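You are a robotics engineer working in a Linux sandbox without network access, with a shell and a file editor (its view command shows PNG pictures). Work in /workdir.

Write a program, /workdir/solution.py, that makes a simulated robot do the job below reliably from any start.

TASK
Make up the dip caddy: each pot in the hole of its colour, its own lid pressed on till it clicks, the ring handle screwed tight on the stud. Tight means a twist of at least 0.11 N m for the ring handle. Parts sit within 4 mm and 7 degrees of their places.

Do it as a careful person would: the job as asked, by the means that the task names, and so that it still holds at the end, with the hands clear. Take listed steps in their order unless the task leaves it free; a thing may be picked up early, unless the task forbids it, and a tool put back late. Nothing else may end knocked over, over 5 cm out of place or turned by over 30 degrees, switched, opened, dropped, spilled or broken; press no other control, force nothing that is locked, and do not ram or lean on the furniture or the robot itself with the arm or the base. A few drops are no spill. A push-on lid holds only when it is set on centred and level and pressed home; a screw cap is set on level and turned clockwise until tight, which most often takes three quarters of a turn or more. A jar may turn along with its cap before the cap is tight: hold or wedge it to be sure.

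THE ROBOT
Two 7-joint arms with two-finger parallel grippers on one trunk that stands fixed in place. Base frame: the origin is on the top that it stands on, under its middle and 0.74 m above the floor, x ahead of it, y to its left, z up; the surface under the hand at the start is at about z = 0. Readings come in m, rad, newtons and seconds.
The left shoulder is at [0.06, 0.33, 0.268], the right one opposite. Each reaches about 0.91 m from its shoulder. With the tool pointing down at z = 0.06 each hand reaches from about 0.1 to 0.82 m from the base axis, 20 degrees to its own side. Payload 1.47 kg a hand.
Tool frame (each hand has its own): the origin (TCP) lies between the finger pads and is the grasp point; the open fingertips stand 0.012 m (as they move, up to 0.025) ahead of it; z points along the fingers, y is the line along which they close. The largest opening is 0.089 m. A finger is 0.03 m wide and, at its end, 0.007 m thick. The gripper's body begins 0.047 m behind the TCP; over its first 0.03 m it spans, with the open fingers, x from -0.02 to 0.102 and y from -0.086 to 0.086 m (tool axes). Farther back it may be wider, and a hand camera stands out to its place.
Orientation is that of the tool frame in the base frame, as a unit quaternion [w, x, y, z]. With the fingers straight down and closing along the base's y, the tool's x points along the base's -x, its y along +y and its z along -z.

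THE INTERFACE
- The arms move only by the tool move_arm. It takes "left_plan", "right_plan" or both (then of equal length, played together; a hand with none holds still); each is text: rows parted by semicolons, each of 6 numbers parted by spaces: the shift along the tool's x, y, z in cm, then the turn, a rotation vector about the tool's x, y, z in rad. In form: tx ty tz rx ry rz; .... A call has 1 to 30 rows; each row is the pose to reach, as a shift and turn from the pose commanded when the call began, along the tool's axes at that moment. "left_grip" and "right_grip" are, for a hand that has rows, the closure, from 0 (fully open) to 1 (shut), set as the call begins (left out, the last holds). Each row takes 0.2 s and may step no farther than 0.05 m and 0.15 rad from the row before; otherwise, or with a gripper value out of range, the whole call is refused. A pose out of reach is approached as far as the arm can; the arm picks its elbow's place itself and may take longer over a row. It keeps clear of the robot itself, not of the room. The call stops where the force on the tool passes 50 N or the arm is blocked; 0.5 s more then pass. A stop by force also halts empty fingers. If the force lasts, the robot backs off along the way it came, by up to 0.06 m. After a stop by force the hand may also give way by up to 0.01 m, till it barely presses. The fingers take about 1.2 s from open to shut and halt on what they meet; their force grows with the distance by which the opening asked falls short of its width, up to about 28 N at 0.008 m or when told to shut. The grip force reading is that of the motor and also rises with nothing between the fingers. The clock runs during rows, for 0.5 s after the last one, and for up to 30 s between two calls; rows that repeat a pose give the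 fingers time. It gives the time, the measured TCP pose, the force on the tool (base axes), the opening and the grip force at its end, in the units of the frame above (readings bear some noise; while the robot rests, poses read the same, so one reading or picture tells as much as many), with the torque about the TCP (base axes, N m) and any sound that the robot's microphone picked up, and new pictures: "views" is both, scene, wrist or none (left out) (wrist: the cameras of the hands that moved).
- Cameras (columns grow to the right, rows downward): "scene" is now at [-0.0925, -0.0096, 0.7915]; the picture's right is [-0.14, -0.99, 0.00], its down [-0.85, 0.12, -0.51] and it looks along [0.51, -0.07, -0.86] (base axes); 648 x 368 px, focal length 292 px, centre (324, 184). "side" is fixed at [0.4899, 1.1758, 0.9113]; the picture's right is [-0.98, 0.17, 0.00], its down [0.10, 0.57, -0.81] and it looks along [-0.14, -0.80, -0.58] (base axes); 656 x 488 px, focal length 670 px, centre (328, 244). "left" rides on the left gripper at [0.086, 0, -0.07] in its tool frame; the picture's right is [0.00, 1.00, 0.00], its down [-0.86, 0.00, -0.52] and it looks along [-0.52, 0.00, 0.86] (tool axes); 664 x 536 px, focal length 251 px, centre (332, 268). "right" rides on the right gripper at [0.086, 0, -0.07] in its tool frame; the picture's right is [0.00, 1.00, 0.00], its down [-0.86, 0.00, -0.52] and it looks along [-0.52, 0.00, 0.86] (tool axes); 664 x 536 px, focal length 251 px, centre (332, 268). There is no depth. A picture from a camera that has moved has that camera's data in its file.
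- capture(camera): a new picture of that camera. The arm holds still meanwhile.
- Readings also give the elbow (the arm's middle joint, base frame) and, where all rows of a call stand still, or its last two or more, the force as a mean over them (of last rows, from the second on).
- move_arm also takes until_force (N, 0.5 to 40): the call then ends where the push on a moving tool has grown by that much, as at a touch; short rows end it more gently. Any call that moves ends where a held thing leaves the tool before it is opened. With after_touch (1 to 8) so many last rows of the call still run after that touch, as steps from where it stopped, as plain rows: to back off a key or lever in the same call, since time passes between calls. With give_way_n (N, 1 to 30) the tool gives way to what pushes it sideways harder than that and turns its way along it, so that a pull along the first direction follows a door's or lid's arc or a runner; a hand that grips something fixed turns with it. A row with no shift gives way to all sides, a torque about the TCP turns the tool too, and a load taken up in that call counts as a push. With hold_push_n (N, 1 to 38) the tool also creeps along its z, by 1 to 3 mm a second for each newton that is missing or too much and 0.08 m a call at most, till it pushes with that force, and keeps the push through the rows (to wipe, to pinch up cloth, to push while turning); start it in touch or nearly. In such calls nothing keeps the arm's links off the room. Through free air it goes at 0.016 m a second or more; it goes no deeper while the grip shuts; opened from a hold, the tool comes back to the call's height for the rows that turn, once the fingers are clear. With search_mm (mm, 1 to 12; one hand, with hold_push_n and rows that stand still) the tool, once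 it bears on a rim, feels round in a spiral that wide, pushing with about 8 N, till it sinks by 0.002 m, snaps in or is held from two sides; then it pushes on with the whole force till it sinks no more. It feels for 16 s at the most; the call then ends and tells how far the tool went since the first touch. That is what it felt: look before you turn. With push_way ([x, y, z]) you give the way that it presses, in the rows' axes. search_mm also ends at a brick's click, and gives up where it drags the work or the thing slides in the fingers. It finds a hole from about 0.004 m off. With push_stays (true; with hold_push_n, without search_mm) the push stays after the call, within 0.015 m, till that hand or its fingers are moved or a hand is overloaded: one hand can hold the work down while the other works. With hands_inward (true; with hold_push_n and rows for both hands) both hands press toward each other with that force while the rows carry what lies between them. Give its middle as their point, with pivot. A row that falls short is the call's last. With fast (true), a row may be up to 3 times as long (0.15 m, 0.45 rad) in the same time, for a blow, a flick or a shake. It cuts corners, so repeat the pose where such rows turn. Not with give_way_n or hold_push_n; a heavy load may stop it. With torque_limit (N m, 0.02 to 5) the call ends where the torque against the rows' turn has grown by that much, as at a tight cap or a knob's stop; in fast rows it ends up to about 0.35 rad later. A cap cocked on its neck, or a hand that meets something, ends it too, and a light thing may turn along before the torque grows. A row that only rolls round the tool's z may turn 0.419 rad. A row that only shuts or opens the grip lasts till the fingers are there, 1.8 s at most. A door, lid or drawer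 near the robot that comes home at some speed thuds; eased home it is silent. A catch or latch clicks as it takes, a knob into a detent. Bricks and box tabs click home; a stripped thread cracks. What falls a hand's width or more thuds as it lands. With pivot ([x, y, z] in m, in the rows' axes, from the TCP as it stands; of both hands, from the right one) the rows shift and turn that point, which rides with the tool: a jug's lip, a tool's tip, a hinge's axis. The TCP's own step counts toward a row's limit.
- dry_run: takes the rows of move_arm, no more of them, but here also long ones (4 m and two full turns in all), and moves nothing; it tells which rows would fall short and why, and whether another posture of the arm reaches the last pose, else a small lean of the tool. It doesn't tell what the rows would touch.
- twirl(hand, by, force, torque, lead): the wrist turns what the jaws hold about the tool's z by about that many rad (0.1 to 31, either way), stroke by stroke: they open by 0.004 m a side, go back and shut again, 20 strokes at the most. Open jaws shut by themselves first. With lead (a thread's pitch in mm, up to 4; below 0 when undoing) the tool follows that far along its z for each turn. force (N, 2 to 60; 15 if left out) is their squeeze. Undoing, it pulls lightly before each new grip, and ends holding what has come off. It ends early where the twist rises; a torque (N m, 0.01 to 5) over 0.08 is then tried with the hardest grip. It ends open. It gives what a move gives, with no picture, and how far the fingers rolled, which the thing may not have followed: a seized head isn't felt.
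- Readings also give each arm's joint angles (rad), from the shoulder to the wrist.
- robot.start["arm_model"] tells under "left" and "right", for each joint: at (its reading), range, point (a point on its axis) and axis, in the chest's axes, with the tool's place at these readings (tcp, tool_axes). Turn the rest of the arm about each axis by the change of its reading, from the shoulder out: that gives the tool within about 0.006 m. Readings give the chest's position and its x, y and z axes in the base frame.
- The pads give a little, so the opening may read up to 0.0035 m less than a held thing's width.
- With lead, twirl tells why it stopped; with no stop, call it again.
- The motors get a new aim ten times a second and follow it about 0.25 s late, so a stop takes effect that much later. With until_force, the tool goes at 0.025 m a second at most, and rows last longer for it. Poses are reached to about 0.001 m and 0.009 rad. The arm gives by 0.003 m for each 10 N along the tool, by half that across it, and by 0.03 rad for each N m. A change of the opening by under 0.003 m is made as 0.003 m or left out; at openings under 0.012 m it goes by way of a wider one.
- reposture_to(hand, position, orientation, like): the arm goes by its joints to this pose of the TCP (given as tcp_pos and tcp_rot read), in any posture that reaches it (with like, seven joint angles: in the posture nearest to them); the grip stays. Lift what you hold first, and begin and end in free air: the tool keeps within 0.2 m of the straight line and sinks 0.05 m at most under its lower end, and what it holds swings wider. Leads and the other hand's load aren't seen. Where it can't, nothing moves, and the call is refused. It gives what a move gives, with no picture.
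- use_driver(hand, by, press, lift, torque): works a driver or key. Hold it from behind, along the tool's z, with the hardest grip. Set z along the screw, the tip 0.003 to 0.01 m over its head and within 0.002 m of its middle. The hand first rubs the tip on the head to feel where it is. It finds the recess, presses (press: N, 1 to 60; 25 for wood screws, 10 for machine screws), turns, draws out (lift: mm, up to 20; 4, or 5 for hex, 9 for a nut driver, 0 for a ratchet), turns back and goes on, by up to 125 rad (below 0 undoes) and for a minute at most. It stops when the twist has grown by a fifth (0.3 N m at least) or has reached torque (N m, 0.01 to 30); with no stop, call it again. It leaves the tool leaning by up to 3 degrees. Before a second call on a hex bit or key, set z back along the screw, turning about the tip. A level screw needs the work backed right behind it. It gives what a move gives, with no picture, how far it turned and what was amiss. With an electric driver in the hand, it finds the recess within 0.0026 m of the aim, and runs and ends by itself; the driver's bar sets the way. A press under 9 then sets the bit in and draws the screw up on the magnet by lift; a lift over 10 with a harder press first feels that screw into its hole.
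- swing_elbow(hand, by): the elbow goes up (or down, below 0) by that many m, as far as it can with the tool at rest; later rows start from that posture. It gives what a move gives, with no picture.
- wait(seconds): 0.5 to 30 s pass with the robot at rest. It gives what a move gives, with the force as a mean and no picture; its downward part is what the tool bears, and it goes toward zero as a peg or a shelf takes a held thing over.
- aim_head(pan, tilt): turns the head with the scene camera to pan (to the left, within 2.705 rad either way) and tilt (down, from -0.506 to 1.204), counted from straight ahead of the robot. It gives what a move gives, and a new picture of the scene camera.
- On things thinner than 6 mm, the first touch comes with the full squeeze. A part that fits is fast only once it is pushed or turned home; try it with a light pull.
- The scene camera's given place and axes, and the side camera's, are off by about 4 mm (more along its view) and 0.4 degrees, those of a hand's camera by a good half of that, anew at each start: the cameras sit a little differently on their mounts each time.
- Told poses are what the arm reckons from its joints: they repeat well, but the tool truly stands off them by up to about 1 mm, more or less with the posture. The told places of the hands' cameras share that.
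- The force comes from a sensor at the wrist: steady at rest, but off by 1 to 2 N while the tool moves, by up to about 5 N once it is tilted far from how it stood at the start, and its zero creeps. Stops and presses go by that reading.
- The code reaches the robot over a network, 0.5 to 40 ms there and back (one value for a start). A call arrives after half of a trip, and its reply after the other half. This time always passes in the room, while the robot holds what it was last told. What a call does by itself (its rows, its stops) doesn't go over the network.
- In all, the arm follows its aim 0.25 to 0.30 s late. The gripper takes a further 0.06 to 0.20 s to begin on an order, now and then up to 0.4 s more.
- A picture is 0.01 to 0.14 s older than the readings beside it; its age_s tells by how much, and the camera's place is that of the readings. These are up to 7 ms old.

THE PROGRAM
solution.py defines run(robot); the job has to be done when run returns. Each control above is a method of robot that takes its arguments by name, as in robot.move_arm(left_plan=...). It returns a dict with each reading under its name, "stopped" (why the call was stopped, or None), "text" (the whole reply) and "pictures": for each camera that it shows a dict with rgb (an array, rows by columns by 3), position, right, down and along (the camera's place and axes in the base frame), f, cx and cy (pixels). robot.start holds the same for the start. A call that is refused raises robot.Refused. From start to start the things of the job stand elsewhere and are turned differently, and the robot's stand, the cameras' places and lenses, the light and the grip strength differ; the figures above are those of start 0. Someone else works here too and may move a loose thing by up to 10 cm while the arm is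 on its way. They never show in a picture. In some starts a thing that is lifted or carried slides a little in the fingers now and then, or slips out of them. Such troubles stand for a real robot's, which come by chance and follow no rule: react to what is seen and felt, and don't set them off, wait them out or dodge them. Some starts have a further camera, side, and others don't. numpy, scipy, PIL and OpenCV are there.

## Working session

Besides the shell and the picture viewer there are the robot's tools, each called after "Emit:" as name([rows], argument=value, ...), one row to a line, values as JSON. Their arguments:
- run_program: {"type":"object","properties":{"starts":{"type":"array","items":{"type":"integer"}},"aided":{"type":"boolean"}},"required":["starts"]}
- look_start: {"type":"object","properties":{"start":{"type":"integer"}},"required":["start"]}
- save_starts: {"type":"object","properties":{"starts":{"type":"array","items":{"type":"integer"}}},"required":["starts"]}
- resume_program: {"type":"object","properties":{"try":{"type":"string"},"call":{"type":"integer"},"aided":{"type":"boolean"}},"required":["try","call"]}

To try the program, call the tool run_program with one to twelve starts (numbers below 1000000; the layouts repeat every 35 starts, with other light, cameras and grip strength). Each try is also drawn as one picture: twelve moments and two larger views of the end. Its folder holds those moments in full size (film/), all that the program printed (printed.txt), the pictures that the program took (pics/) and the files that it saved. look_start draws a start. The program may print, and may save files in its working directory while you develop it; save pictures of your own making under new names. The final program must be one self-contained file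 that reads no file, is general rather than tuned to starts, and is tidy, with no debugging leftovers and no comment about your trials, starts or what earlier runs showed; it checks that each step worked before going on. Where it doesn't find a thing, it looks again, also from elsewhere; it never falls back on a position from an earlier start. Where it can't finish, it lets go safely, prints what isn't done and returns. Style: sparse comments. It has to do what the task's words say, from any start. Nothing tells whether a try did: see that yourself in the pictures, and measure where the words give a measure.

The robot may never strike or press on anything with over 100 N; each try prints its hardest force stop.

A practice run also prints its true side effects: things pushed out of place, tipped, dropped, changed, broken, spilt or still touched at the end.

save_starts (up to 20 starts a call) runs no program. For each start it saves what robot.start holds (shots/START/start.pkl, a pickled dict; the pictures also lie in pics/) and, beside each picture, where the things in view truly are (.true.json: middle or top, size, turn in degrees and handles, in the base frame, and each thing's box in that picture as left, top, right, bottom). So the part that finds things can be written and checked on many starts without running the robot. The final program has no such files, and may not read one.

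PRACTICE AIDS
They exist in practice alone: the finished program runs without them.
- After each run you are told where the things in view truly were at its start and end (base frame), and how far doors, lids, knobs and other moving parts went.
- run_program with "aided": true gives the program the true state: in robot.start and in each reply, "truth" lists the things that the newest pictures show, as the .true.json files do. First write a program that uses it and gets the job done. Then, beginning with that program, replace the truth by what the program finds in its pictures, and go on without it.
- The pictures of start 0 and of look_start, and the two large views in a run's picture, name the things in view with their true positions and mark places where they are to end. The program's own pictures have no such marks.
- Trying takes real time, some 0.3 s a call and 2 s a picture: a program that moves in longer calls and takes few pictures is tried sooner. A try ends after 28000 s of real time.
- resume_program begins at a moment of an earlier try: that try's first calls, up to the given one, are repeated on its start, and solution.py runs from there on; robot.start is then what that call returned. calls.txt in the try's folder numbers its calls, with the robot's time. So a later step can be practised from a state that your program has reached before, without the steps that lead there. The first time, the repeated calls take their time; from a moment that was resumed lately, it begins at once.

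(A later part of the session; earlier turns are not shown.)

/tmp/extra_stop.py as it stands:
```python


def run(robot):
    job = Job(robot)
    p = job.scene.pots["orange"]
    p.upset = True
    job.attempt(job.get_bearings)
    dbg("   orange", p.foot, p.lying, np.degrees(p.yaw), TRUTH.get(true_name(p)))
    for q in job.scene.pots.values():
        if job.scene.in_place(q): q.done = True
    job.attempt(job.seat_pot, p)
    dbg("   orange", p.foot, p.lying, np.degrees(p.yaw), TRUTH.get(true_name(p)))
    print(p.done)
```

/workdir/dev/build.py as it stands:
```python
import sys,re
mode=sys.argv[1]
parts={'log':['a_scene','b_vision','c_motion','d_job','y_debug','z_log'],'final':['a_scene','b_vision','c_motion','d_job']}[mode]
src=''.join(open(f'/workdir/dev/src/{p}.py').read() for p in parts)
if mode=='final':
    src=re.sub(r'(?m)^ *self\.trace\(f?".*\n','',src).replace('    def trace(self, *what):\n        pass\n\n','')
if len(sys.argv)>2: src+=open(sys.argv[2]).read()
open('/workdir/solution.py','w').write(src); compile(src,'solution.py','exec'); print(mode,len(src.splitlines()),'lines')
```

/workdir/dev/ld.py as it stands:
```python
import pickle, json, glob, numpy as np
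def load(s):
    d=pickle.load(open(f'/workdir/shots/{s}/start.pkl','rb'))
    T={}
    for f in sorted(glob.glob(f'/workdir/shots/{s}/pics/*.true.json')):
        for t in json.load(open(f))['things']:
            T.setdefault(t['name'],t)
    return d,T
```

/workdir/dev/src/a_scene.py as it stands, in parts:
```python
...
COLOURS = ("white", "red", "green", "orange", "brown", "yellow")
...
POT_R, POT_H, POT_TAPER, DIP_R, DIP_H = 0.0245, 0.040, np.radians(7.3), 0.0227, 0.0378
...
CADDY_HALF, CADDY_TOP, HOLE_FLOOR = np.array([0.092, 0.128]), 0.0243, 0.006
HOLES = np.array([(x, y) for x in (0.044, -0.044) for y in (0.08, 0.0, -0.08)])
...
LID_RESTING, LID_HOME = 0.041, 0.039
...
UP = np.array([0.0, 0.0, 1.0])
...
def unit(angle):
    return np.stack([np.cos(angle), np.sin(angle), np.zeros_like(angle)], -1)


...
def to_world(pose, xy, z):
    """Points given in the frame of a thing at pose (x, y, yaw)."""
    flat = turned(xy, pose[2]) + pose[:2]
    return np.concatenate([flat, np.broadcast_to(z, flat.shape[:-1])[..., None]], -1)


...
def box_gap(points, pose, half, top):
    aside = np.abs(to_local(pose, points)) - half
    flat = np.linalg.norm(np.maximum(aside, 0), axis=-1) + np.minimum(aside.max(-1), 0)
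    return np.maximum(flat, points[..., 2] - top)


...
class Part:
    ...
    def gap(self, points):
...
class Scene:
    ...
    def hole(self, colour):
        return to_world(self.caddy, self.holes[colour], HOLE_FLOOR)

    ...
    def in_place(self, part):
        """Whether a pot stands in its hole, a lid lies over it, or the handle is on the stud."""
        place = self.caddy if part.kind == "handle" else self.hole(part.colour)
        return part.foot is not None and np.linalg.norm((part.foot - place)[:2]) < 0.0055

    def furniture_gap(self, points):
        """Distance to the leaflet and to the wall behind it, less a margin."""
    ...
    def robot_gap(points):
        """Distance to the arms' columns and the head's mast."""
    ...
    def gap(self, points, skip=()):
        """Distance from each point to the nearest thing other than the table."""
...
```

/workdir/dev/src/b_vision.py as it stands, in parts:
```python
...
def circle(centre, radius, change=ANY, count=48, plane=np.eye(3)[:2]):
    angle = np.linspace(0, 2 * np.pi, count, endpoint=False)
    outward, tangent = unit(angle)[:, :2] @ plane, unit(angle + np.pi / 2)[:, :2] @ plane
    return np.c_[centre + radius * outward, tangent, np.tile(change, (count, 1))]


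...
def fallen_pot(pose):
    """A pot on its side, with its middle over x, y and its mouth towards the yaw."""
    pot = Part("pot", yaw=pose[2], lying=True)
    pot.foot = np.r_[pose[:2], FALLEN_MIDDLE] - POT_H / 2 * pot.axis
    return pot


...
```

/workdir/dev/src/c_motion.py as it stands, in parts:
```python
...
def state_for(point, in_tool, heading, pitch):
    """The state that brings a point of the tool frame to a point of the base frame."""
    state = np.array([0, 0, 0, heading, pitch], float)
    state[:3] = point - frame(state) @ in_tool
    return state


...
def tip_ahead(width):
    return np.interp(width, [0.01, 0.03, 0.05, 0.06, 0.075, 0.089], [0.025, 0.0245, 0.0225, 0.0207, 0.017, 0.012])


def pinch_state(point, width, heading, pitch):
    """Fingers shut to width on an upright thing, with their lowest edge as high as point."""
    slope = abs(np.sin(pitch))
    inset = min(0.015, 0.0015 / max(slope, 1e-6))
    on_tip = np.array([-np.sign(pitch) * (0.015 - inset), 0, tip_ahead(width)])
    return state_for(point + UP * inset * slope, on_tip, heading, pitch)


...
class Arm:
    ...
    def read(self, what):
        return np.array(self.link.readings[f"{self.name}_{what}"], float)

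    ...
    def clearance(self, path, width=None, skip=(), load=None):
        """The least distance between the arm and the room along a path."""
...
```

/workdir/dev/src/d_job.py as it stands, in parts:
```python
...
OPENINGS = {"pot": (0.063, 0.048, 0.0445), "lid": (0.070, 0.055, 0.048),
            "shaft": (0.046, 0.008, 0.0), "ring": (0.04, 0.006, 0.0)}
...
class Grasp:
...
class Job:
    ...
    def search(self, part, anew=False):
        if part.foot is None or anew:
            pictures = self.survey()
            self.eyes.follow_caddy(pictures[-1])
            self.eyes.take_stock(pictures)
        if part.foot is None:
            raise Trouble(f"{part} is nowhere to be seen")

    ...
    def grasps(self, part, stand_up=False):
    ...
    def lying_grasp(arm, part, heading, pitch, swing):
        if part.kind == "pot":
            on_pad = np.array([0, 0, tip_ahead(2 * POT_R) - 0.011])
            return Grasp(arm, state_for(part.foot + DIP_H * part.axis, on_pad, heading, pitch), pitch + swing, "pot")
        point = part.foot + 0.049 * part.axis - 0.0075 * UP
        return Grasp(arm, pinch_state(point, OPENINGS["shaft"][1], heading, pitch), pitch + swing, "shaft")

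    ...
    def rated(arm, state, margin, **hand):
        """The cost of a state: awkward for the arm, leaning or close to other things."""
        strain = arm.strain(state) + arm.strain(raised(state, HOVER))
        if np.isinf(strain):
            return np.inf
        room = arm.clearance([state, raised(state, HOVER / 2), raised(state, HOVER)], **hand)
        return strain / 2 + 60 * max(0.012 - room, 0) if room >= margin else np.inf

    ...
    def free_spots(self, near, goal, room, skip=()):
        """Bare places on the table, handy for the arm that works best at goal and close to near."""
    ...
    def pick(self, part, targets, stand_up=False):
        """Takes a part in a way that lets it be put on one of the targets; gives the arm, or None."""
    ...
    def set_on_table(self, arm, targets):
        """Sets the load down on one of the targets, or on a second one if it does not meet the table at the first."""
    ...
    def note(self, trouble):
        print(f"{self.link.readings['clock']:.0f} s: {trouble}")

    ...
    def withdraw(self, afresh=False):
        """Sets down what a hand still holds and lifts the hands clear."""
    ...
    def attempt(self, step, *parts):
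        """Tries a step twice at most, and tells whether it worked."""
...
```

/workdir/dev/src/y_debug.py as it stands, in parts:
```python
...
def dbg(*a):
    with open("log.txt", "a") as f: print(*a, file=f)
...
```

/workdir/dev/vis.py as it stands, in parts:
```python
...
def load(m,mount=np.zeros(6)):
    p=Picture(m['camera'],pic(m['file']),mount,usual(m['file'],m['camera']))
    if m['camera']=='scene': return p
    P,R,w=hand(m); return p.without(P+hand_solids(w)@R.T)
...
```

```bash
cd /workdir && python3 - <<'E'
f='dev/src/d_job.py'; s=open(f).read()
old='''            on_pad = np.array([0, 0, tip_ahead(2 * POT_R) - 0.011])
            return Grasp(arm, state_for(part.foot + DIP_H * part.axis, on_pad, heading, pitch), pitch + swing, "pot")
'''
new='''            rim, (opening, size, _) = part.foot + DIP_H * part.axis, OPENINGS["pot"]
            state = state_for(rim, np.array([0, 0, tip_ahead(2 * POT_R) - 0.011]), heading, pitch)
            if not swing and arm.clearance(state, width=opening, skip=(part,)) < 0.005:
                # Beside the caddy, the fingers stay above its top and pinch the rim with their tips.
                state = pinch_state(np.r_[rim[:2], CADDY_TOP + 0.0015], size, heading, pitch)
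            return Grasp(arm, state, pitch + swing, "pot")
'''
assert old in s; open(f,'w').write(s.replace(old,new))
E
python3 dev/build.py log /tmp/extra_stop.py
```

```text
log 1956 lines
```

Emit:
resume_program(try="062_start1053", call=140, aided=true)

```text
start 1053: the program ran to its end; ended at 397 s after 102 calls; force stops 0; side effects: none; picture: runs/065_start1053/film.png
truly, at the start (base frame, m): black dip caddy middle [0.207, -0.091, 0.019], turned 96.0 degrees; garlic dip pot middle [0.138, 0.183, 0.02], turned -63.0 degrees; hot dip pot middle [0.314, 0.097, 0.02], turned 158.0 degrees; herb dip pot middle [0.452, 0.155, 0.02], turned -120.0 degrees; almond dip pot middle [0.231, 0.101, 0.02], turned -89.0 degrees; gravy dip pot middle [0.021, -0.091, 0.02], turned -164.0 degrees; mustard dip pot middle [0.315, 0.245, 0.02], turned 36.0 degrees; white dip lid middle [0.022, -0.198, 0.005], turned -70.0 degrees; red dip lid middle [0.483, -0.462, 0.005], turned -100.0 degrees; green dip lid middle [0.188, -0.345, 0.005], turned -99.0 degrees; orange dip lid middle [0.028, -0.489, 0.005], turned -80.0 degrees; brown dip lid middle [-0.074, -0.287, 0.005], turned -104.0 degrees; yellow dip lid middle [0.203, -0.538, 0.005], turned 54.0 degrees; ring handle middle [0.269, -0.442, 0.01], turned -96.0 degrees; leaflet middle [0.474, -0.178, 0.133], turned -85.0 degrees
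truly, at the end (base frame, m): black dip caddy middle [0.207, -0.091, 0.019], turned 96.0 degrees; garlic dip pot middle [0.172, -0.174, 0.026], turned -4.0 degrees; hot dip pot middle [0.163, -0.095, 0.026], turned 98.0 degrees; herb dip pot middle [0.156, -0.016, 0.026], turned 180.0 degrees; almond dip pot middle [0.26, -0.165, 0.026], turned -54.0 degrees; gravy dip pot middle [0.021, -0.091, 0.02], turned -164.0 degrees; mustard dip pot middle [0.315, 0.245, 0.02], turned 36.0 degrees; white dip lid middle [0.022, -0.198, 0.005], turned -70.0 degrees; red dip lid middle [0.483, -0.462, 0.005], turned -100.0 degrees; green dip lid middle [0.188, -0.345, 0.005], turned -99.0 degrees; orange dip lid middle [0.028, -0.489, 0.005], turned -80.0 degrees; brown dip lid middle [-0.074, -0.287, 0.005], turned -104.0 degrees; yellow dip lid middle [0.203, -0.538, 0.005], turned 54.0 degrees; ring handle middle [0.269, -0.442, 0.01], turned -96.0 degrees; leaflet middle [0.474, -0.178, 0.133], turned -85.0 degrees
True
```

```bash
cd /workdir && sed -n '16,$p' runs/065_start1053/log.txt | cut -c1-260; ls runs/065_start1053/pics | grep png | tail -12; python3 - <<'E'
import cv2,glob,numpy as np
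fs=sorted(glob.glob('runs/065_start1053/pics/*.png'))[-8:]
ims=[cv2.resize(cv2.imread(f),(498,402)) for f in fs]
cv2.imwrite('dev/m.jpg',np.vstack([np.hstack(ims[:4]),np.hstack(ims[4:])]))
E
```

```text
   orange [0.24149484 0.09091483 0.01925871] True 280.00172768256226 {'name': 'almond dip pot', 'centre': [0.245, 0.072, 0.022], 'size': [0.049, 0.049, 0.04], 'yaw': -157.0, 'tilt': 82, 'foot_top_z': [-0.014, 0.058]}
   find the orange pot True [0.2403 0.0908 0.0193] moved [-1.2 -0.1  0. ] err [-0.9 -0.7 -0.2] tilt 82
344 took the orange pot left r 0.33 twist -24 pitch 0 w 0.0471 dry 20 real 133
   load the orange pot moved [-2.3  0.2  2.3] err [-15.4  -9.5  -1.4] tilt 83
   find the orange pot True [0.2352 0.1352 0.0193] moved [12. -4.  0.] err [ 9.8 -3.7 -0.2] tilt 83
TROUBLE 354 s: the orange pot is not where it was
   find the orange pot True [0.2343 0.1291 0.0193] moved [-0.9 -6.   0. ] err [10.3 -7.3 -0.2] tilt 83
365 took the orange pot left r 0.30 twist 13 pitch -28 w 0.0471 dry 25 real 157
   load the orange pot moved [-8.5  0.   4.8] err [ 0.2 -1.1  3.1] tilt 5
   find the orange pot True [ 0.3188  0.1291 -0.    ] moved [-1.9 -1.2 -0. ] err [-1.2  0.1 -0. ] tilt 0
385 took the orange pot left r 0.33 twist 7 pitch 0 w 0.0477 dry 28 real 179
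   load the orange pot moved [-0.3 -0.2  0. ] err [-1.  -0.5 -0.1] tilt 0
   caddy [-0.2  0.3 -0.3] err [-0.5  0.4]
   394 pot down -0.0005 F [ 0.5 -0.2 -0.7] M [0.04 0.06 0.  ]
   caddy [-0.3  0.3 -0.1] err [-0.5  0.4]
   find the orange pot True [ 0.2587 -0.1651  0.006 ] moved [0.4 0.1 0. ] err [-1.3 -0.1  0. ] tilt 0
   orange [ 0.25867925 -0.16506426  0.006     ] False 379.48981702881537 {'name': 'almond dip pot', 'centre': [0.26, -0.165, 0.026], 'size': [0.049, 0.049, 0.04], 'yaw': -54.0, 'tilt': 0, 'foot_top_z': [0.006, 0.046]}
214_right.png
222_left.png
225_left.png
228_left.png
234_left.png
240_left.png
248_left.png
252_left.png
259_left.png
266_left.png
273_left.png
277_left.png
```

View /workdir/dev/m.jpg

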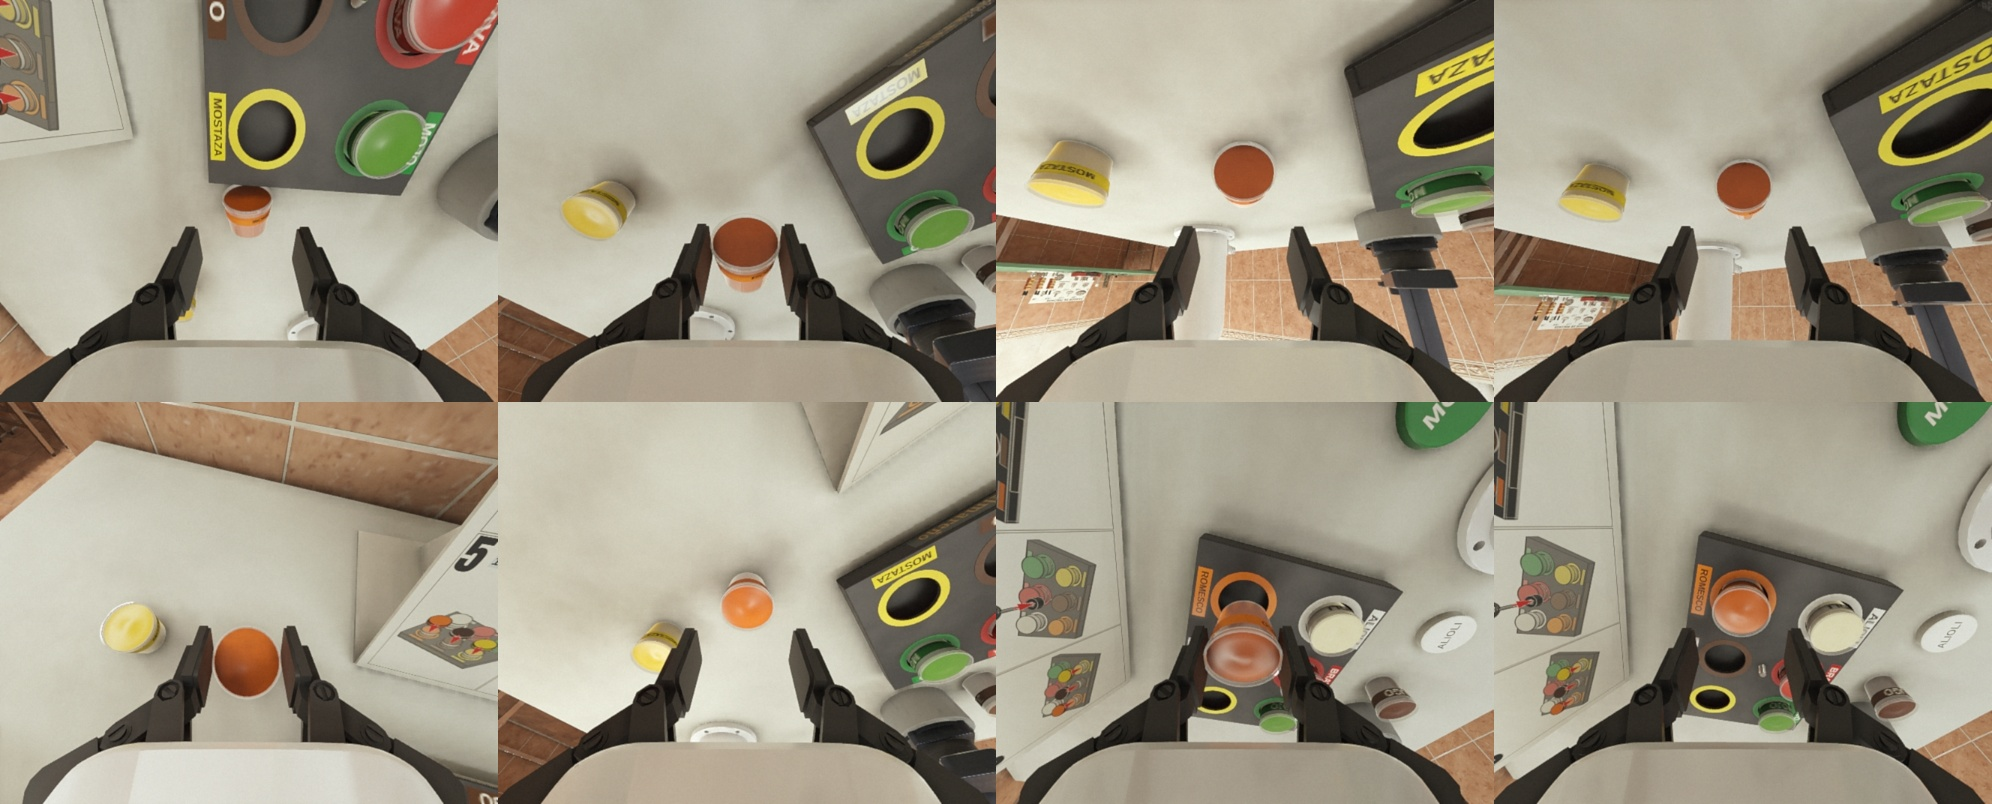

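```bash
cd /workdir && ls shots | head -50 | tr '\n' ' '; ls shots/3 shots/3/pics; python3 - <<'E'
import json,glob
f=glob.glob('/workdir/shots/3/**/*.true.json',recursive=True); print(f); print(json.dumps(json.load(open(f[0])))[:700])
E
cat dev/lay.py | head -30
```

```text
0 1 10 11 114 117 118 119 12 120 121 122 123 124 125 126 127 128 129 13 130 131 132 133 134 135 136 137 138 139 14 140 141 142 143 144 145 146 147 148 149 15 150 151 152 153 154 155 156 157 shots/3:
pics
start.pkl

shots/3/pics:
000_left.json
000_left.png
000_left.true.json
000_right.json
000_right.png
000_right.true.json
000_scene.json
000_scene.png
000_scene.true.json
['/workdir/shots/3/pics/000_scene.true.json', '/workdir/shots/3/pics/000_right.true.json', '/workdir/shots/3/pics/000_left.true.json']
{"time_s": 0.0, "things": [{"name": "black dip caddy", "centre": [0.207, -0.091, 0.019], "size": [0.256, 0.184, 0.037], "yaw": 96.0, "tilt": 0, "foot_top_z": [0.0, 0.037], "box": [271, 146, 379, 234]}, {"name": "garlic dip pot", "centre": [0.138, 0.183, 0.02], "size": [0.049, 0.049, 0.04], "yaw": -63.0, "tilt": 0, "foot_top_z": [0.0, 0.04], "box": [218, 223, 239, 243]}, {"name": "hot dip pot", "centre": [0.314, 0.097, 0.02], "size": [0.049, 0.049, 0.04], "yaw": 158.0, "tilt": 0, "foot_top_z": [0.0, 0.04], "box": [241, 158, 260, 178]}, {"name": "herb dip pot", "centre": [0.452, 0.155, 0.02], "size": [0.049, 0.049, 0.04], "yaw": -120.0, "tilt": 0, "foot_top_z": [0.0, 0.04], "box": [215, 123, 2
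import sys; sys.path.insert(0,'/workdir/dev')
from ld import *
import cv2
W=300
sheet=np.full((5*W,7*W,3),255,np.uint8)
col={'garlic':(200,200,200),'white':(200,200,200),'hot':(0,0,255),'red':(0,0,255),'herb':(0,160,0),'green':(0,160,0),'almond':(0,140,255),'orange':(0,140,255),'gravy':(30,60,100),'brown':(30,60,100),'mustard':(0,220,220),'yellow':(0,220,220)}
for s in range(35):
    d,T=load(s)
    im=np.full((W,W,3),255,np.uint8)
    k=W/1.6
    P=lambda x,y:(int(W/2-y*k),int(W*0.7-x*k))
    for y in(.33,-.33): cv2.circle(im,P(.06,y),int(.065*k),(150,150,150),1)
    for n,t in T.items():
        x,y,_=t['centre']
        if 'pot' in n: cv2.circle(im,P(x,y),int(.0245*k)+1,col[n.split()[0]],-1)
        elif 'lid' in n: cv2.circle(im,P(x,y),int(.028*k),col[n.split()[0]],2)
        elif 'handle' in n:
            a=np.radians(t['yaw']+90); cv2.line(im,P(x-.063*np.cos(a),y-.063*np.sin(a)),P(x+.063*np.cos(a),y+.063*np.sin(a)),(255,0,0),2)
        else:
            a=np.radians(t['yaw']);R=np.array([[np.cos(a),-np.sin(a)],[np.sin(a),np.cos(a)]])
            c=[np.array([x,y])+R@(np.array(t['size'][:2])*q/2) for q in([1,1],[1,-1],[-1,-1],[-1,1])]
            cv2.polylines(im,[np.array([P(*p) for p in c])],True,(0,0,0),1)
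    cv2.putText(im,f'{s} n={len(T)}',(5,20),0,.6,(0,0,0),1); cv2.rectangle(im,(0,0),(W-1,W-1),(0,0,0),1)
    sheet[s//7*W:s//7*W+W,s%7*W:s%7*W+W]=im
    c=T['black dip caddy']; print(s,len(T),c['centre'],c['yaw'],c['size'],T.get('ring handle',{}).get('centre'),T.get('ring handle',{}).get('tilt'),T['leaflet']['centre'],T['leaflet']['yaw'], [n for n in T if n not in load(0)[1]])
cv2.imwrite('/workdir/dev/layouts.png',sheet)
```

```bash
cd /workdir && cat > dev/mc.py <<'E'
# geometric check: which fallen poses near a part's own place leave no grasp
import sys,json,glob,pickle,collections,types
src=sys.argv[1] if len(sys.argv)>1 else 'src'
for _p in ('a_scene','b_vision','c_motion','d_job'): exec(compile(open(f'/workdir/dev/{src}/{_p}.py').read(),_p,'exec'))
N=dict(zip(COLOURS,'garlic hot herb almond gravy mustard'.split()))
def truth(s):
    T={}
    for d in glob.glob('/workdir/shots/*'):
        if int(d.split('/')[-1])%35==s:
            for f in glob.glob(d+'/pics/*.true.json'):
                for t in json.load(open(f))['things']: T.setdefault(t['name'],t)
            if len(T)>=15: break
    return T
start=pickle.load(open('/workdir/shots/3/start.pkl','rb'))
rng=np.random.default_rng(0); res=collections.Counter(); bad=[]
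for s in range(35):
    T=truth(s); job=Job(types.SimpleNamespace(start=start)); sc=job.scene
    t=T['black dip caddy']; sc.caddy=np.r_[t['centre'][:2],np.radians(t['yaw']+90)]; sc.holes=dict(zip(COLOURS,HOLES))
    t=T['leaflet']; sc.leaflet=np.r_[t['centre'][:2],np.radians(t['yaw']+90)]
    def place(p):
        n='ring handle' if p.kind=='handle' else f'{p.colour} dip lid' if p.kind=='lid' else f'{N[p.colour]} dip pot'
        t=T.get(n); p.lying=p.kind=='handle'
        if t is None: p.foot=None; return
        c=np.array(t['centre'])
        if p.kind=='handle': p.yaw=np.radians(t['yaw']-90); p.foot=c-0.063*p.axis; p.foot[2]=.0158
        else: p.foot=np.r_[c[:2],0]
    def can(p):
        return any(np.isfinite(job.rated(g.arm,g.state,0.003,width=g.opening,skip=(p,))) for g in job.grasps(p))
    for p in sc.parts: place(p)
    homes={p:p.foot for p in sc.parts}
    for c in COLOURS: sc.pots[c].foot=sc.hole(c)
    for c in COLOURS:
        p=sc.pots[c]
        if homes[p] is None: continue
        for k in range(10):
            f=fallen_pot(np.r_[homes[p][:2]+rng.normal(size=2)*.045,rng.uniform(0,6.3)]); p.foot,p.yaw,p.lying=f.foot,f.yaw,True
            rims=np.vstack([circle(p.foot+h*p.axis,r,plane=p.section,count=16)[:,:3] for r,h in((.0195,0),(.0245,.04))])
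            if sc.gap(rims,(p,)).min()<0 or sc.gap((p.foot+.02*p.axis)*[1,1,0],(p,))<0: continue
            ok=can(p); res['pot',ok]+=1
            if not ok:
                m=(p.foot+.02*p.axis)*[1,1,0]-0.0*UP
                bad.append(('pot',s,m[:2].round(2),'caddy',round(float(box_gap(m-UP,sc.caddy,CADDY_HALF,0)),3),'furn',round(float(sc.furniture_gap(m)),3),'robot',round(float(sc.robot_gap(m)),3)))
        p.foot,p.lying=sc.hole(c),False
    for c in COLOURS: sc.lids[c].foot=sc.hole(c)+(LID_HOME-HOLE_FLOOR)*UP
    p=sc.handle
    if homes[p] is None: continue
    home=p.foot+.063*p.axis
    spots=job.free_spots(p.foot,sc.caddy,0.08,(p,))
    for where,mid,sd in (('handle home',home,.03),('handle stood',None,.02)):
        for k in range(20):
            p.yaw=rng.uniform(0,6.3)
            p.foot=(mid-.063*p.axis if mid is not None else spots[k%2])+np.r_[rng.normal(size=2)*sd,0]; p.foot[2]=.0158
            side=unit(p.yaw+np.pi/2); pts=np.array([p.foot+a*p.axis+b*side for a,w in((0,.016),(.016,.016),(.05,.003),(.085,.017),(.101,.024),(.117,.017),(.126,0)) for b in(-w,w)])*[1,1,0]
            if sc.gap(pts,(p,)).min()<0: res[where,'overlap']+=1; continue
            ok=can(p); res[where,ok]+=1
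            if not ok:
                m=(p.foot+.049*p.axis)*[1,1,0]
                bad.append((where,s,m[:2].round(2),'caddy',round(float(box_gap(m-UP,sc.caddy,CADDY_HALF,0)),3),'furn',round(float(sc.furniture_gap(m)),3),'robot',round(float(sc.robot_gap(m)),3)))
print(res)
if len(sys.argv)>2:
    for b in bad: print(*b)
E
(python3 dev/mc.py src_bak10 & python3 dev/mc.py src v > /tmp/mc.txt; wait); head -1 /tmp/mc.txt; wc -l /tmp/mc.txt; grep handle /tmp/mc.txt | tail -n +2 | head -50; grep ^pot /tmp/mc.txt | awk 'NR%3==0' | head -50
```

```text
Counter({('pot', True): 1773, ('handle home', True): 634, ('handle stood', True): 548, ('handle stood', 'overlap'): 150, ('pot', False): 116, ('handle home', 'overlap'): 48, ('handle home', False): 18, ('handle stood', False): 2})
Counter({('pot', True): 1831, ('handle home', True): 634, ('handle stood', True): 548, ('handle stood', 'overlap'): 150, ('pot', False): 58, ('handle home', 'overlap'): 48, ('handle home', False): 18, ('handle stood', False): 2})
79 /tmp/mc.txt
handle stood 1 [0.24 0.01] caddy 0.017 furn 0.237 robot 0.163
handle home 5 [ 0.43 -0.21] caddy 0.192 furn 0.029 robot 0.331
handle home 7 [ 0.63 -0.25] caddy 0.404 furn 0.063 robot 0.517
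handle home 7 [ 0.66 -0.27] caddy 0.435 furn 0.034 robot 0.544
handle home 7 [ 0.58 -0.2 ] caddy 0.334 furn 0.039 robot 0.469
handle home 7 [ 0.61 -0.2 ] caddy 0.372 furn 0.039 robot 0.506
handle home 7 [ 0.63 -0.27] caddy 0.403 furn 0.068 robot 0.51
handle home 7 [ 0.6  -0.19] caddy 0.36 furn 0.027 robot 0.499
handle home 7 [ 0.6  -0.22] caddy 0.358 furn 0.06 robot 0.483
handle home 8 [0.41 0.02] caddy 0.029 furn 0.071 robot 0.336
handle home 16 [ 0.52 -0.3 ] caddy 0.207 furn 0.05 robot 0.393
handle home 16 [ 0.52 -0.31] caddy 0.213 furn 0.059 robot 0.395
handle stood 18 [ 0.18 -0.  ] caddy 0.023 furn 0.312 robot 0.107
handle home 21 [ 0.6  -0.17] caddy 0.279 furn 0.058 robot 0.497
handle home 21 [ 0.59 -0.14] caddy 0.252 furn 0.063 robot 0.504
handle home 21 [ 0.6  -0.13] caddy 0.252 furn 0.057 robot 0.512
handle home 21 [ 0.61 -0.17] caddy 0.284 furn 0.046 robot 0.511
handle home 30 [ 0.47 -0.54] caddy 0.267 furn 0.047 robot 0.397
handle home 30 [ 0.42 -0.52] caddy 0.224 furn 0.02 robot 0.34
handle home 33 [ 0.48 -0.46] caddy 0.129 furn 0.02 robot 0.377
pot 3 [0.44 0.1 ] caddy 0.165 furn 0.065 robot 0.373
pot 4 [-0.03  0.28] caddy 0.307 furn 0.542 robot 0.019
pot 6 [0.57 0.07] caddy 0.233 furn 0.058 robot 0.498
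pot 8 [0.08 0.08] caddy 0.122 furn 0.408 robot 0.057
pot 9 [0.11 0.01] caddy 0.162 furn 0.363 robot 0.037
pot 12 [0.45 0.13] caddy 0.084 furn 0.029 robot 0.369
pot 13 [0.06 0.24] caddy 0.193 furn 0.427 robot 0.023
pot 15 [0.6 0.2] caddy 0.307 furn 0.065 robot 0.492
pot 16 [0.02 0.08] caddy 0.137 furn 0.426 robot 0.031
pot 16 [-0.01  0.25] caddy 0.263 furn 0.465 robot 0.043
pot 18 [-0.02  0.08] caddy 0.206 furn 0.507 robot 0.027
pot 21 [0.49 0.43] caddy 0.167 furn 0.051 robot 0.379
pot 22 [-0.    0.39] caddy 0.214 furn 0.471 robot 0.027
pot 24 [0.58 0.02] caddy 0.247 furn 0.028 robot 0.506
pot 26 [0.15 0.28] caddy 0.19 furn 0.339 robot 0.041
pot 29 [0.55 0.23] caddy 0.256 furn 0.054 robot 0.442
pot 30 [0.07 0.05] caddy 0.141 furn 0.345 robot 0.026
pot 31 [0.09 0.24] caddy 0.116 furn 0.39 robot 0.035
pot 33 [0.12 0.01] caddy 0.16 furn 0.373 robot 0.041
```

```bash
cd /workdir && cat > /tmp/extra_chain.py <<'E'


def run(robot):
    job = Job(robot)
    sc = job.scene
    p = sc.pots["orange"]
    p.upset = True
    job.attempt(job.get_bearings)
    for q in sc.pots.values():
        if sc.in_place(q): q.done = True
    # local x, y of the middle and local yaw
    poses = [(-0.03, 0.128 + 0.028, 0), (0.02, 0.128 + 0.034, -45), (-0.04, 0.128 + 0.028, 180), (-0.01, 0.128 + 0.033, -140), (0.0, 0.128 + 0.027, -90), (0.092 + 0.028, 0.08, 90)]
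    for x, y, yaw in poses:
        f = fallen_pot(np.r_[to_world(sc.caddy, np.array([x, y]), 0)[:2], sc.caddy[2] + np.radians(yaw)])
        targets = [(f.foot, f.yaw)]
        for k in range(4):
            try:
                job.withdraw(); job.search(p)
                arm = job.pick(p, targets)
                dbg("PICK", (x, y, yaw), arm and arm.name, arm and arm.state.round(3))
                if arm: job.set_on_table(arm, targets)
                break
            except Trouble as t:
                job.note(t)
    job.attempt(job.seat_pot, p)
    print(p.done)
E
python3 dev/build.py log /tmp/extra_chain.py
```

```text
log 1969 lines
```

Emit:
resume_program(try="062_start1053", call=140, aided=true)

```text
start 1053: the program ran to its end; ended at 520 s after 169 calls; force stops 0; side effects: none; picture: runs/066_start1053/film.png
truly, at the start (base frame, m): black dip caddy middle [0.207, -0.091, 0.019], turned 96.0 degrees; garlic dip pot middle [0.138, 0.183, 0.02], turned -63.0 degrees; hot dip pot middle [0.314, 0.097, 0.02], turned 158.0 degrees; herb dip pot middle [0.452, 0.155, 0.02], turned -120.0 degrees; almond dip pot middle [0.231, 0.101, 0.02], turned -89.0 degrees; gravy dip pot middle [0.021, -0.091, 0.02], turned -164.0 degrees; mustard dip pot middle [0.315, 0.245, 0.02], turned 36.0 degrees; white dip lid middle [0.022, -0.198, 0.005], turned -70.0 degrees; red dip lid middle [0.483, -0.462, 0.005], turned -100.0 degrees; green dip lid middle [0.188, -0.345, 0.005], turned -99.0 degrees; orange dip lid middle [0.028, -0.489, 0.005], turned -80.0 degrees; brown dip lid middle [-0.074, -0.287, 0.005], turned -104.0 degrees; yellow dip lid middle [0.203, -0.538, 0.005], turned 54.0 degrees; ring handle middle [0.269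, -0.442, 0.01], turned -96.0 degrees; leaflet middle [0.474, -0.178, 0.133], turned -85.0 degrees
truly, at the end (base frame, m): black dip caddy middle [0.207, -0.091, 0.019], turned 96.0 degrees; garlic dip pot middle [0.172, -0.174, 0.026], turned -4.0 degrees; hot dip pot middle [0.163, -0.095, 0.026], turned 98.0 degrees; herb dip pot middle [0.156, -0.016, 0.026], turned 180.0 degrees; almond dip pot middle [0.342, -0.054, 0.022], turned 144.0 degrees; gravy dip pot middle [0.021, -0.091, 0.02], turned -164.0 degrees; mustard dip pot middle [0.315, 0.245, 0.02], turned 36.0 degrees; white dip lid middle [0.022, -0.198, 0.005], turned -70.0 degrees; red dip lid middle [0.483, -0.462, 0.005], turned -100.0 degrees; green dip lid middle [0.188, -0.345, 0.005], turned -99.0 degrees; orange dip lid middle [0.028, -0.489, 0.005], turned -80.0 degrees; brown dip lid middle [-0.074, -0.287, 0.005], turned -104.0 degrees; yellow dip lid middle [0.203, -0.538, 0.005], turned 54.0 degrees; ring handle middle [0.269, -0.442, 0.01], turned -96.0 degrees
False
```

```bash
cd /workdir && sed -n '16,$p' runs/066_start1053/log.txt | cut -c1-200
```

```text
   find the orange pot True [0.2415 0.0912 0.0193] moved [-0.3  1.   0. ] err [-0.3 -0.4 -0.2] tilt 82
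343 took the orange pot left r 0.33 twist -24 pitch 0 w 0.0471 dry 20 real 138
PICK (-0.03, 0.156, 0) left [ 0.247  0.055  0.108 -1.415  0.003]
   load the orange pot moved [-1.5  0.1  1.7] err [-18.5 -21.5  -1. ] tilt 82
   find the orange pot True [0.1446 0.0586 0.0193] moved [ 3.3 -1.5  0. ] err [ 1.2 -0.2 -0.2] tilt 83
361 took the orange pot left r 0.29 twist 72 pitch 0 w 0.0471 dry 23 real 160
PICK (0.02, 0.162, -45) left [0.181 0.065 0.109 0.166 0.002]
   load the orange pot moved [-3.7 -0.1  1.4] err [ 2.6 16.1 -1.9] tilt 82
   find the orange pot True [0.1975 0.084  0.0193] moved [ 2.3 -0.7  0. ] err [-0.5  0.1 -0.2] tilt 83
395 took the orange pot right r 0.42 twist 73 pitch 0 w 0.0471 dry 27 real 193
PICK (-0.04, 0.156, 180) right [ 2.250e-01  5.900e-02  1.080e-01  2.431e+00 -1.000e-03]
   load the orange pot moved [0.4 0.9 0. ] err [ 35.1 -11.1  -0.3] tilt 82
   find the orange pot True [0.1705 0.0615 0.0193] moved [-0.8 -0.7  0. ] err [-1.3 -0.  -0.2] tilt 83
416 took the orange pot right r 0.40 twist -74 pitch 0 w 0.0471 dry 30 real 216
PICK (-0.01, 0.161, -140) right [0.133 0.059 0.108 0.08  0.004]
   load the orange pot moved [0.4 0.4 0.2] err [-5.7 11.9 -0.4] tilt 83
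   find the orange pot True [0.1931 0.0836 0.0193] moved [-1.3  0.3  0. ] err [-0.6  0.3 -0.2] tilt 83
433 took the orange pot right r 0.40 twist -29 pitch 0 w 0.0471 dry 33 real 234
PICK (0.0, 0.155, -90) right [ 0.167  0.056  0.109  0.806 -0.004]
   load the orange pot moved [ 1.1  0.3 -0.1] err [-15.6   5.7  -0.3] tilt 82
   find the orange pot True [0.1892 0.0827 0.0193] moved [-0.5 -1.   0. ] err [-0.8 -0.  -0.2] tilt 83
450 took the orange pot right r 0.40 twist 25 pitch 0 w 0.0471 dry 36 real 254
PICK (0.12, 0.08, 90) right [1.930e-01 4.500e-02 1.080e-01 1.674e+00 1.000e-03]
   !! 455.8 move_arm None stopped in row 27 (right hand): the held thing left the tool; the commanded pose is now the measured one
   LOST the orange pot [0.302 0.023 0.099] 0.045
TROUBLE 456 s: the orange pot slipped out of the fingers
STOCK 499 pics 9 caddy [ 0.2067 -0.0908  0.0992] leaflet [ 0.479 -0.177  0.094] missing []
      the white pot [ 0.1715 -0.1752  0.006 ] err [-0.5 -1.2  0. ] tilt 0
      the red pot [ 0.1619 -0.0954  0.006 ] err [-1.1 -0.4  0. ] tilt 0
      the green pot [ 0.1555 -0.0161  0.006 ] err [-0.5 -0.1  0. ] tilt 0
      the orange pot [ 0.337  -0.0351  0.0193] err [ 0.5 -0.1 -0.2] tilt 82
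      the brown pot [ 0.0185 -0.0918 -0.    ] err [-2.5 -0.8 -0. ] tilt 0
      the yellow pot [ 0.3133  0.2454 -0.    ] err [-1.7  0.4 -0. ] tilt 0
      the white lid [ 0.0215 -0.1985 -0.    ] err [-0.5 -0.5 -0. ] tilt 0
      the red lid [ 0.4833 -0.4627  0.    ] err [ 0.3 -0.7  0. ] tilt 0
      the green lid [ 0.1874 -0.3453 -0.    ] err [-0.6 -0.3 -0. ] tilt 0
      the orange lid [ 0.0272 -0.4915 -0.    ] err [-0.8 -2.5 -0. ] tilt 0
      the brown lid [-0.0753 -0.2868 -0.    ] err [-1.3  0.2 -0. ] tilt 0
      the yellow lid [ 0.2029 -0.5393 -0.    ] err [-0.1 -1.3 -0. ] tilt 0
      the ring handle [ 0.3306 -0.4483  0.0158] err [-0.6  0.2  0. ] tilt 97
      holes {'yellow': (0.044, 0.08), 'brown': (0.044, 0.0), 'orange': (0.044, -0.08), 'green': (-0.044, 0.08), 'red': (-0.044, 0.0), 'white': (-0.044, -0.08)} mounts {'left': [2.9, -1.1, -5.8, -0.2, 
PICK (0.12, 0.08, 90) None None
TROUBLE 499 s: no hand can take the orange pot
TROUBLE 520 s: no hand can take the orange pot
```

```bash
cd /workdir && python3 dev/build.py final && python3 dev/lint.py && cp solution.py dev/final_v5.py && rm -rf dev/src_bak11 && cp -r dev/src dev/src_bak11 && diff dev/final_v4.py solution.py
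```

```text
final 1795 lines
long [] trailing []
unused def __str__
attrs never read set()
suspicious []
1373,1374c1373,1378
<             on_pad = np.array([0, 0, tip_ahead(2 * POT_R) - 0.011])
<             return Grasp(arm, state_for(part.foot + DIP_H * part.axis, on_pad, heading, pitch), pitch + swing, "pot")
---
>             rim, (opening, size, _) = part.foot + DIP_H * part.axis, OPENINGS["pot"]
>             state = state_for(rim, np.array([0, 0, tip_ahead(2 * POT_R) - 0.011]), heading, pitch)
>             if not swing and arm.clearance(state, width=opening, skip=(part,)) < 0.005:
>                 # Beside the caddy, the fingers stay above its top and pinch the rim with their tips.
>                 state = pinch_state(np.r_[rim[:2], CADDY_TOP + 0.0015], size, heading, pitch)
>             return Grasp(arm, state, pitch + swing, "pot")
```

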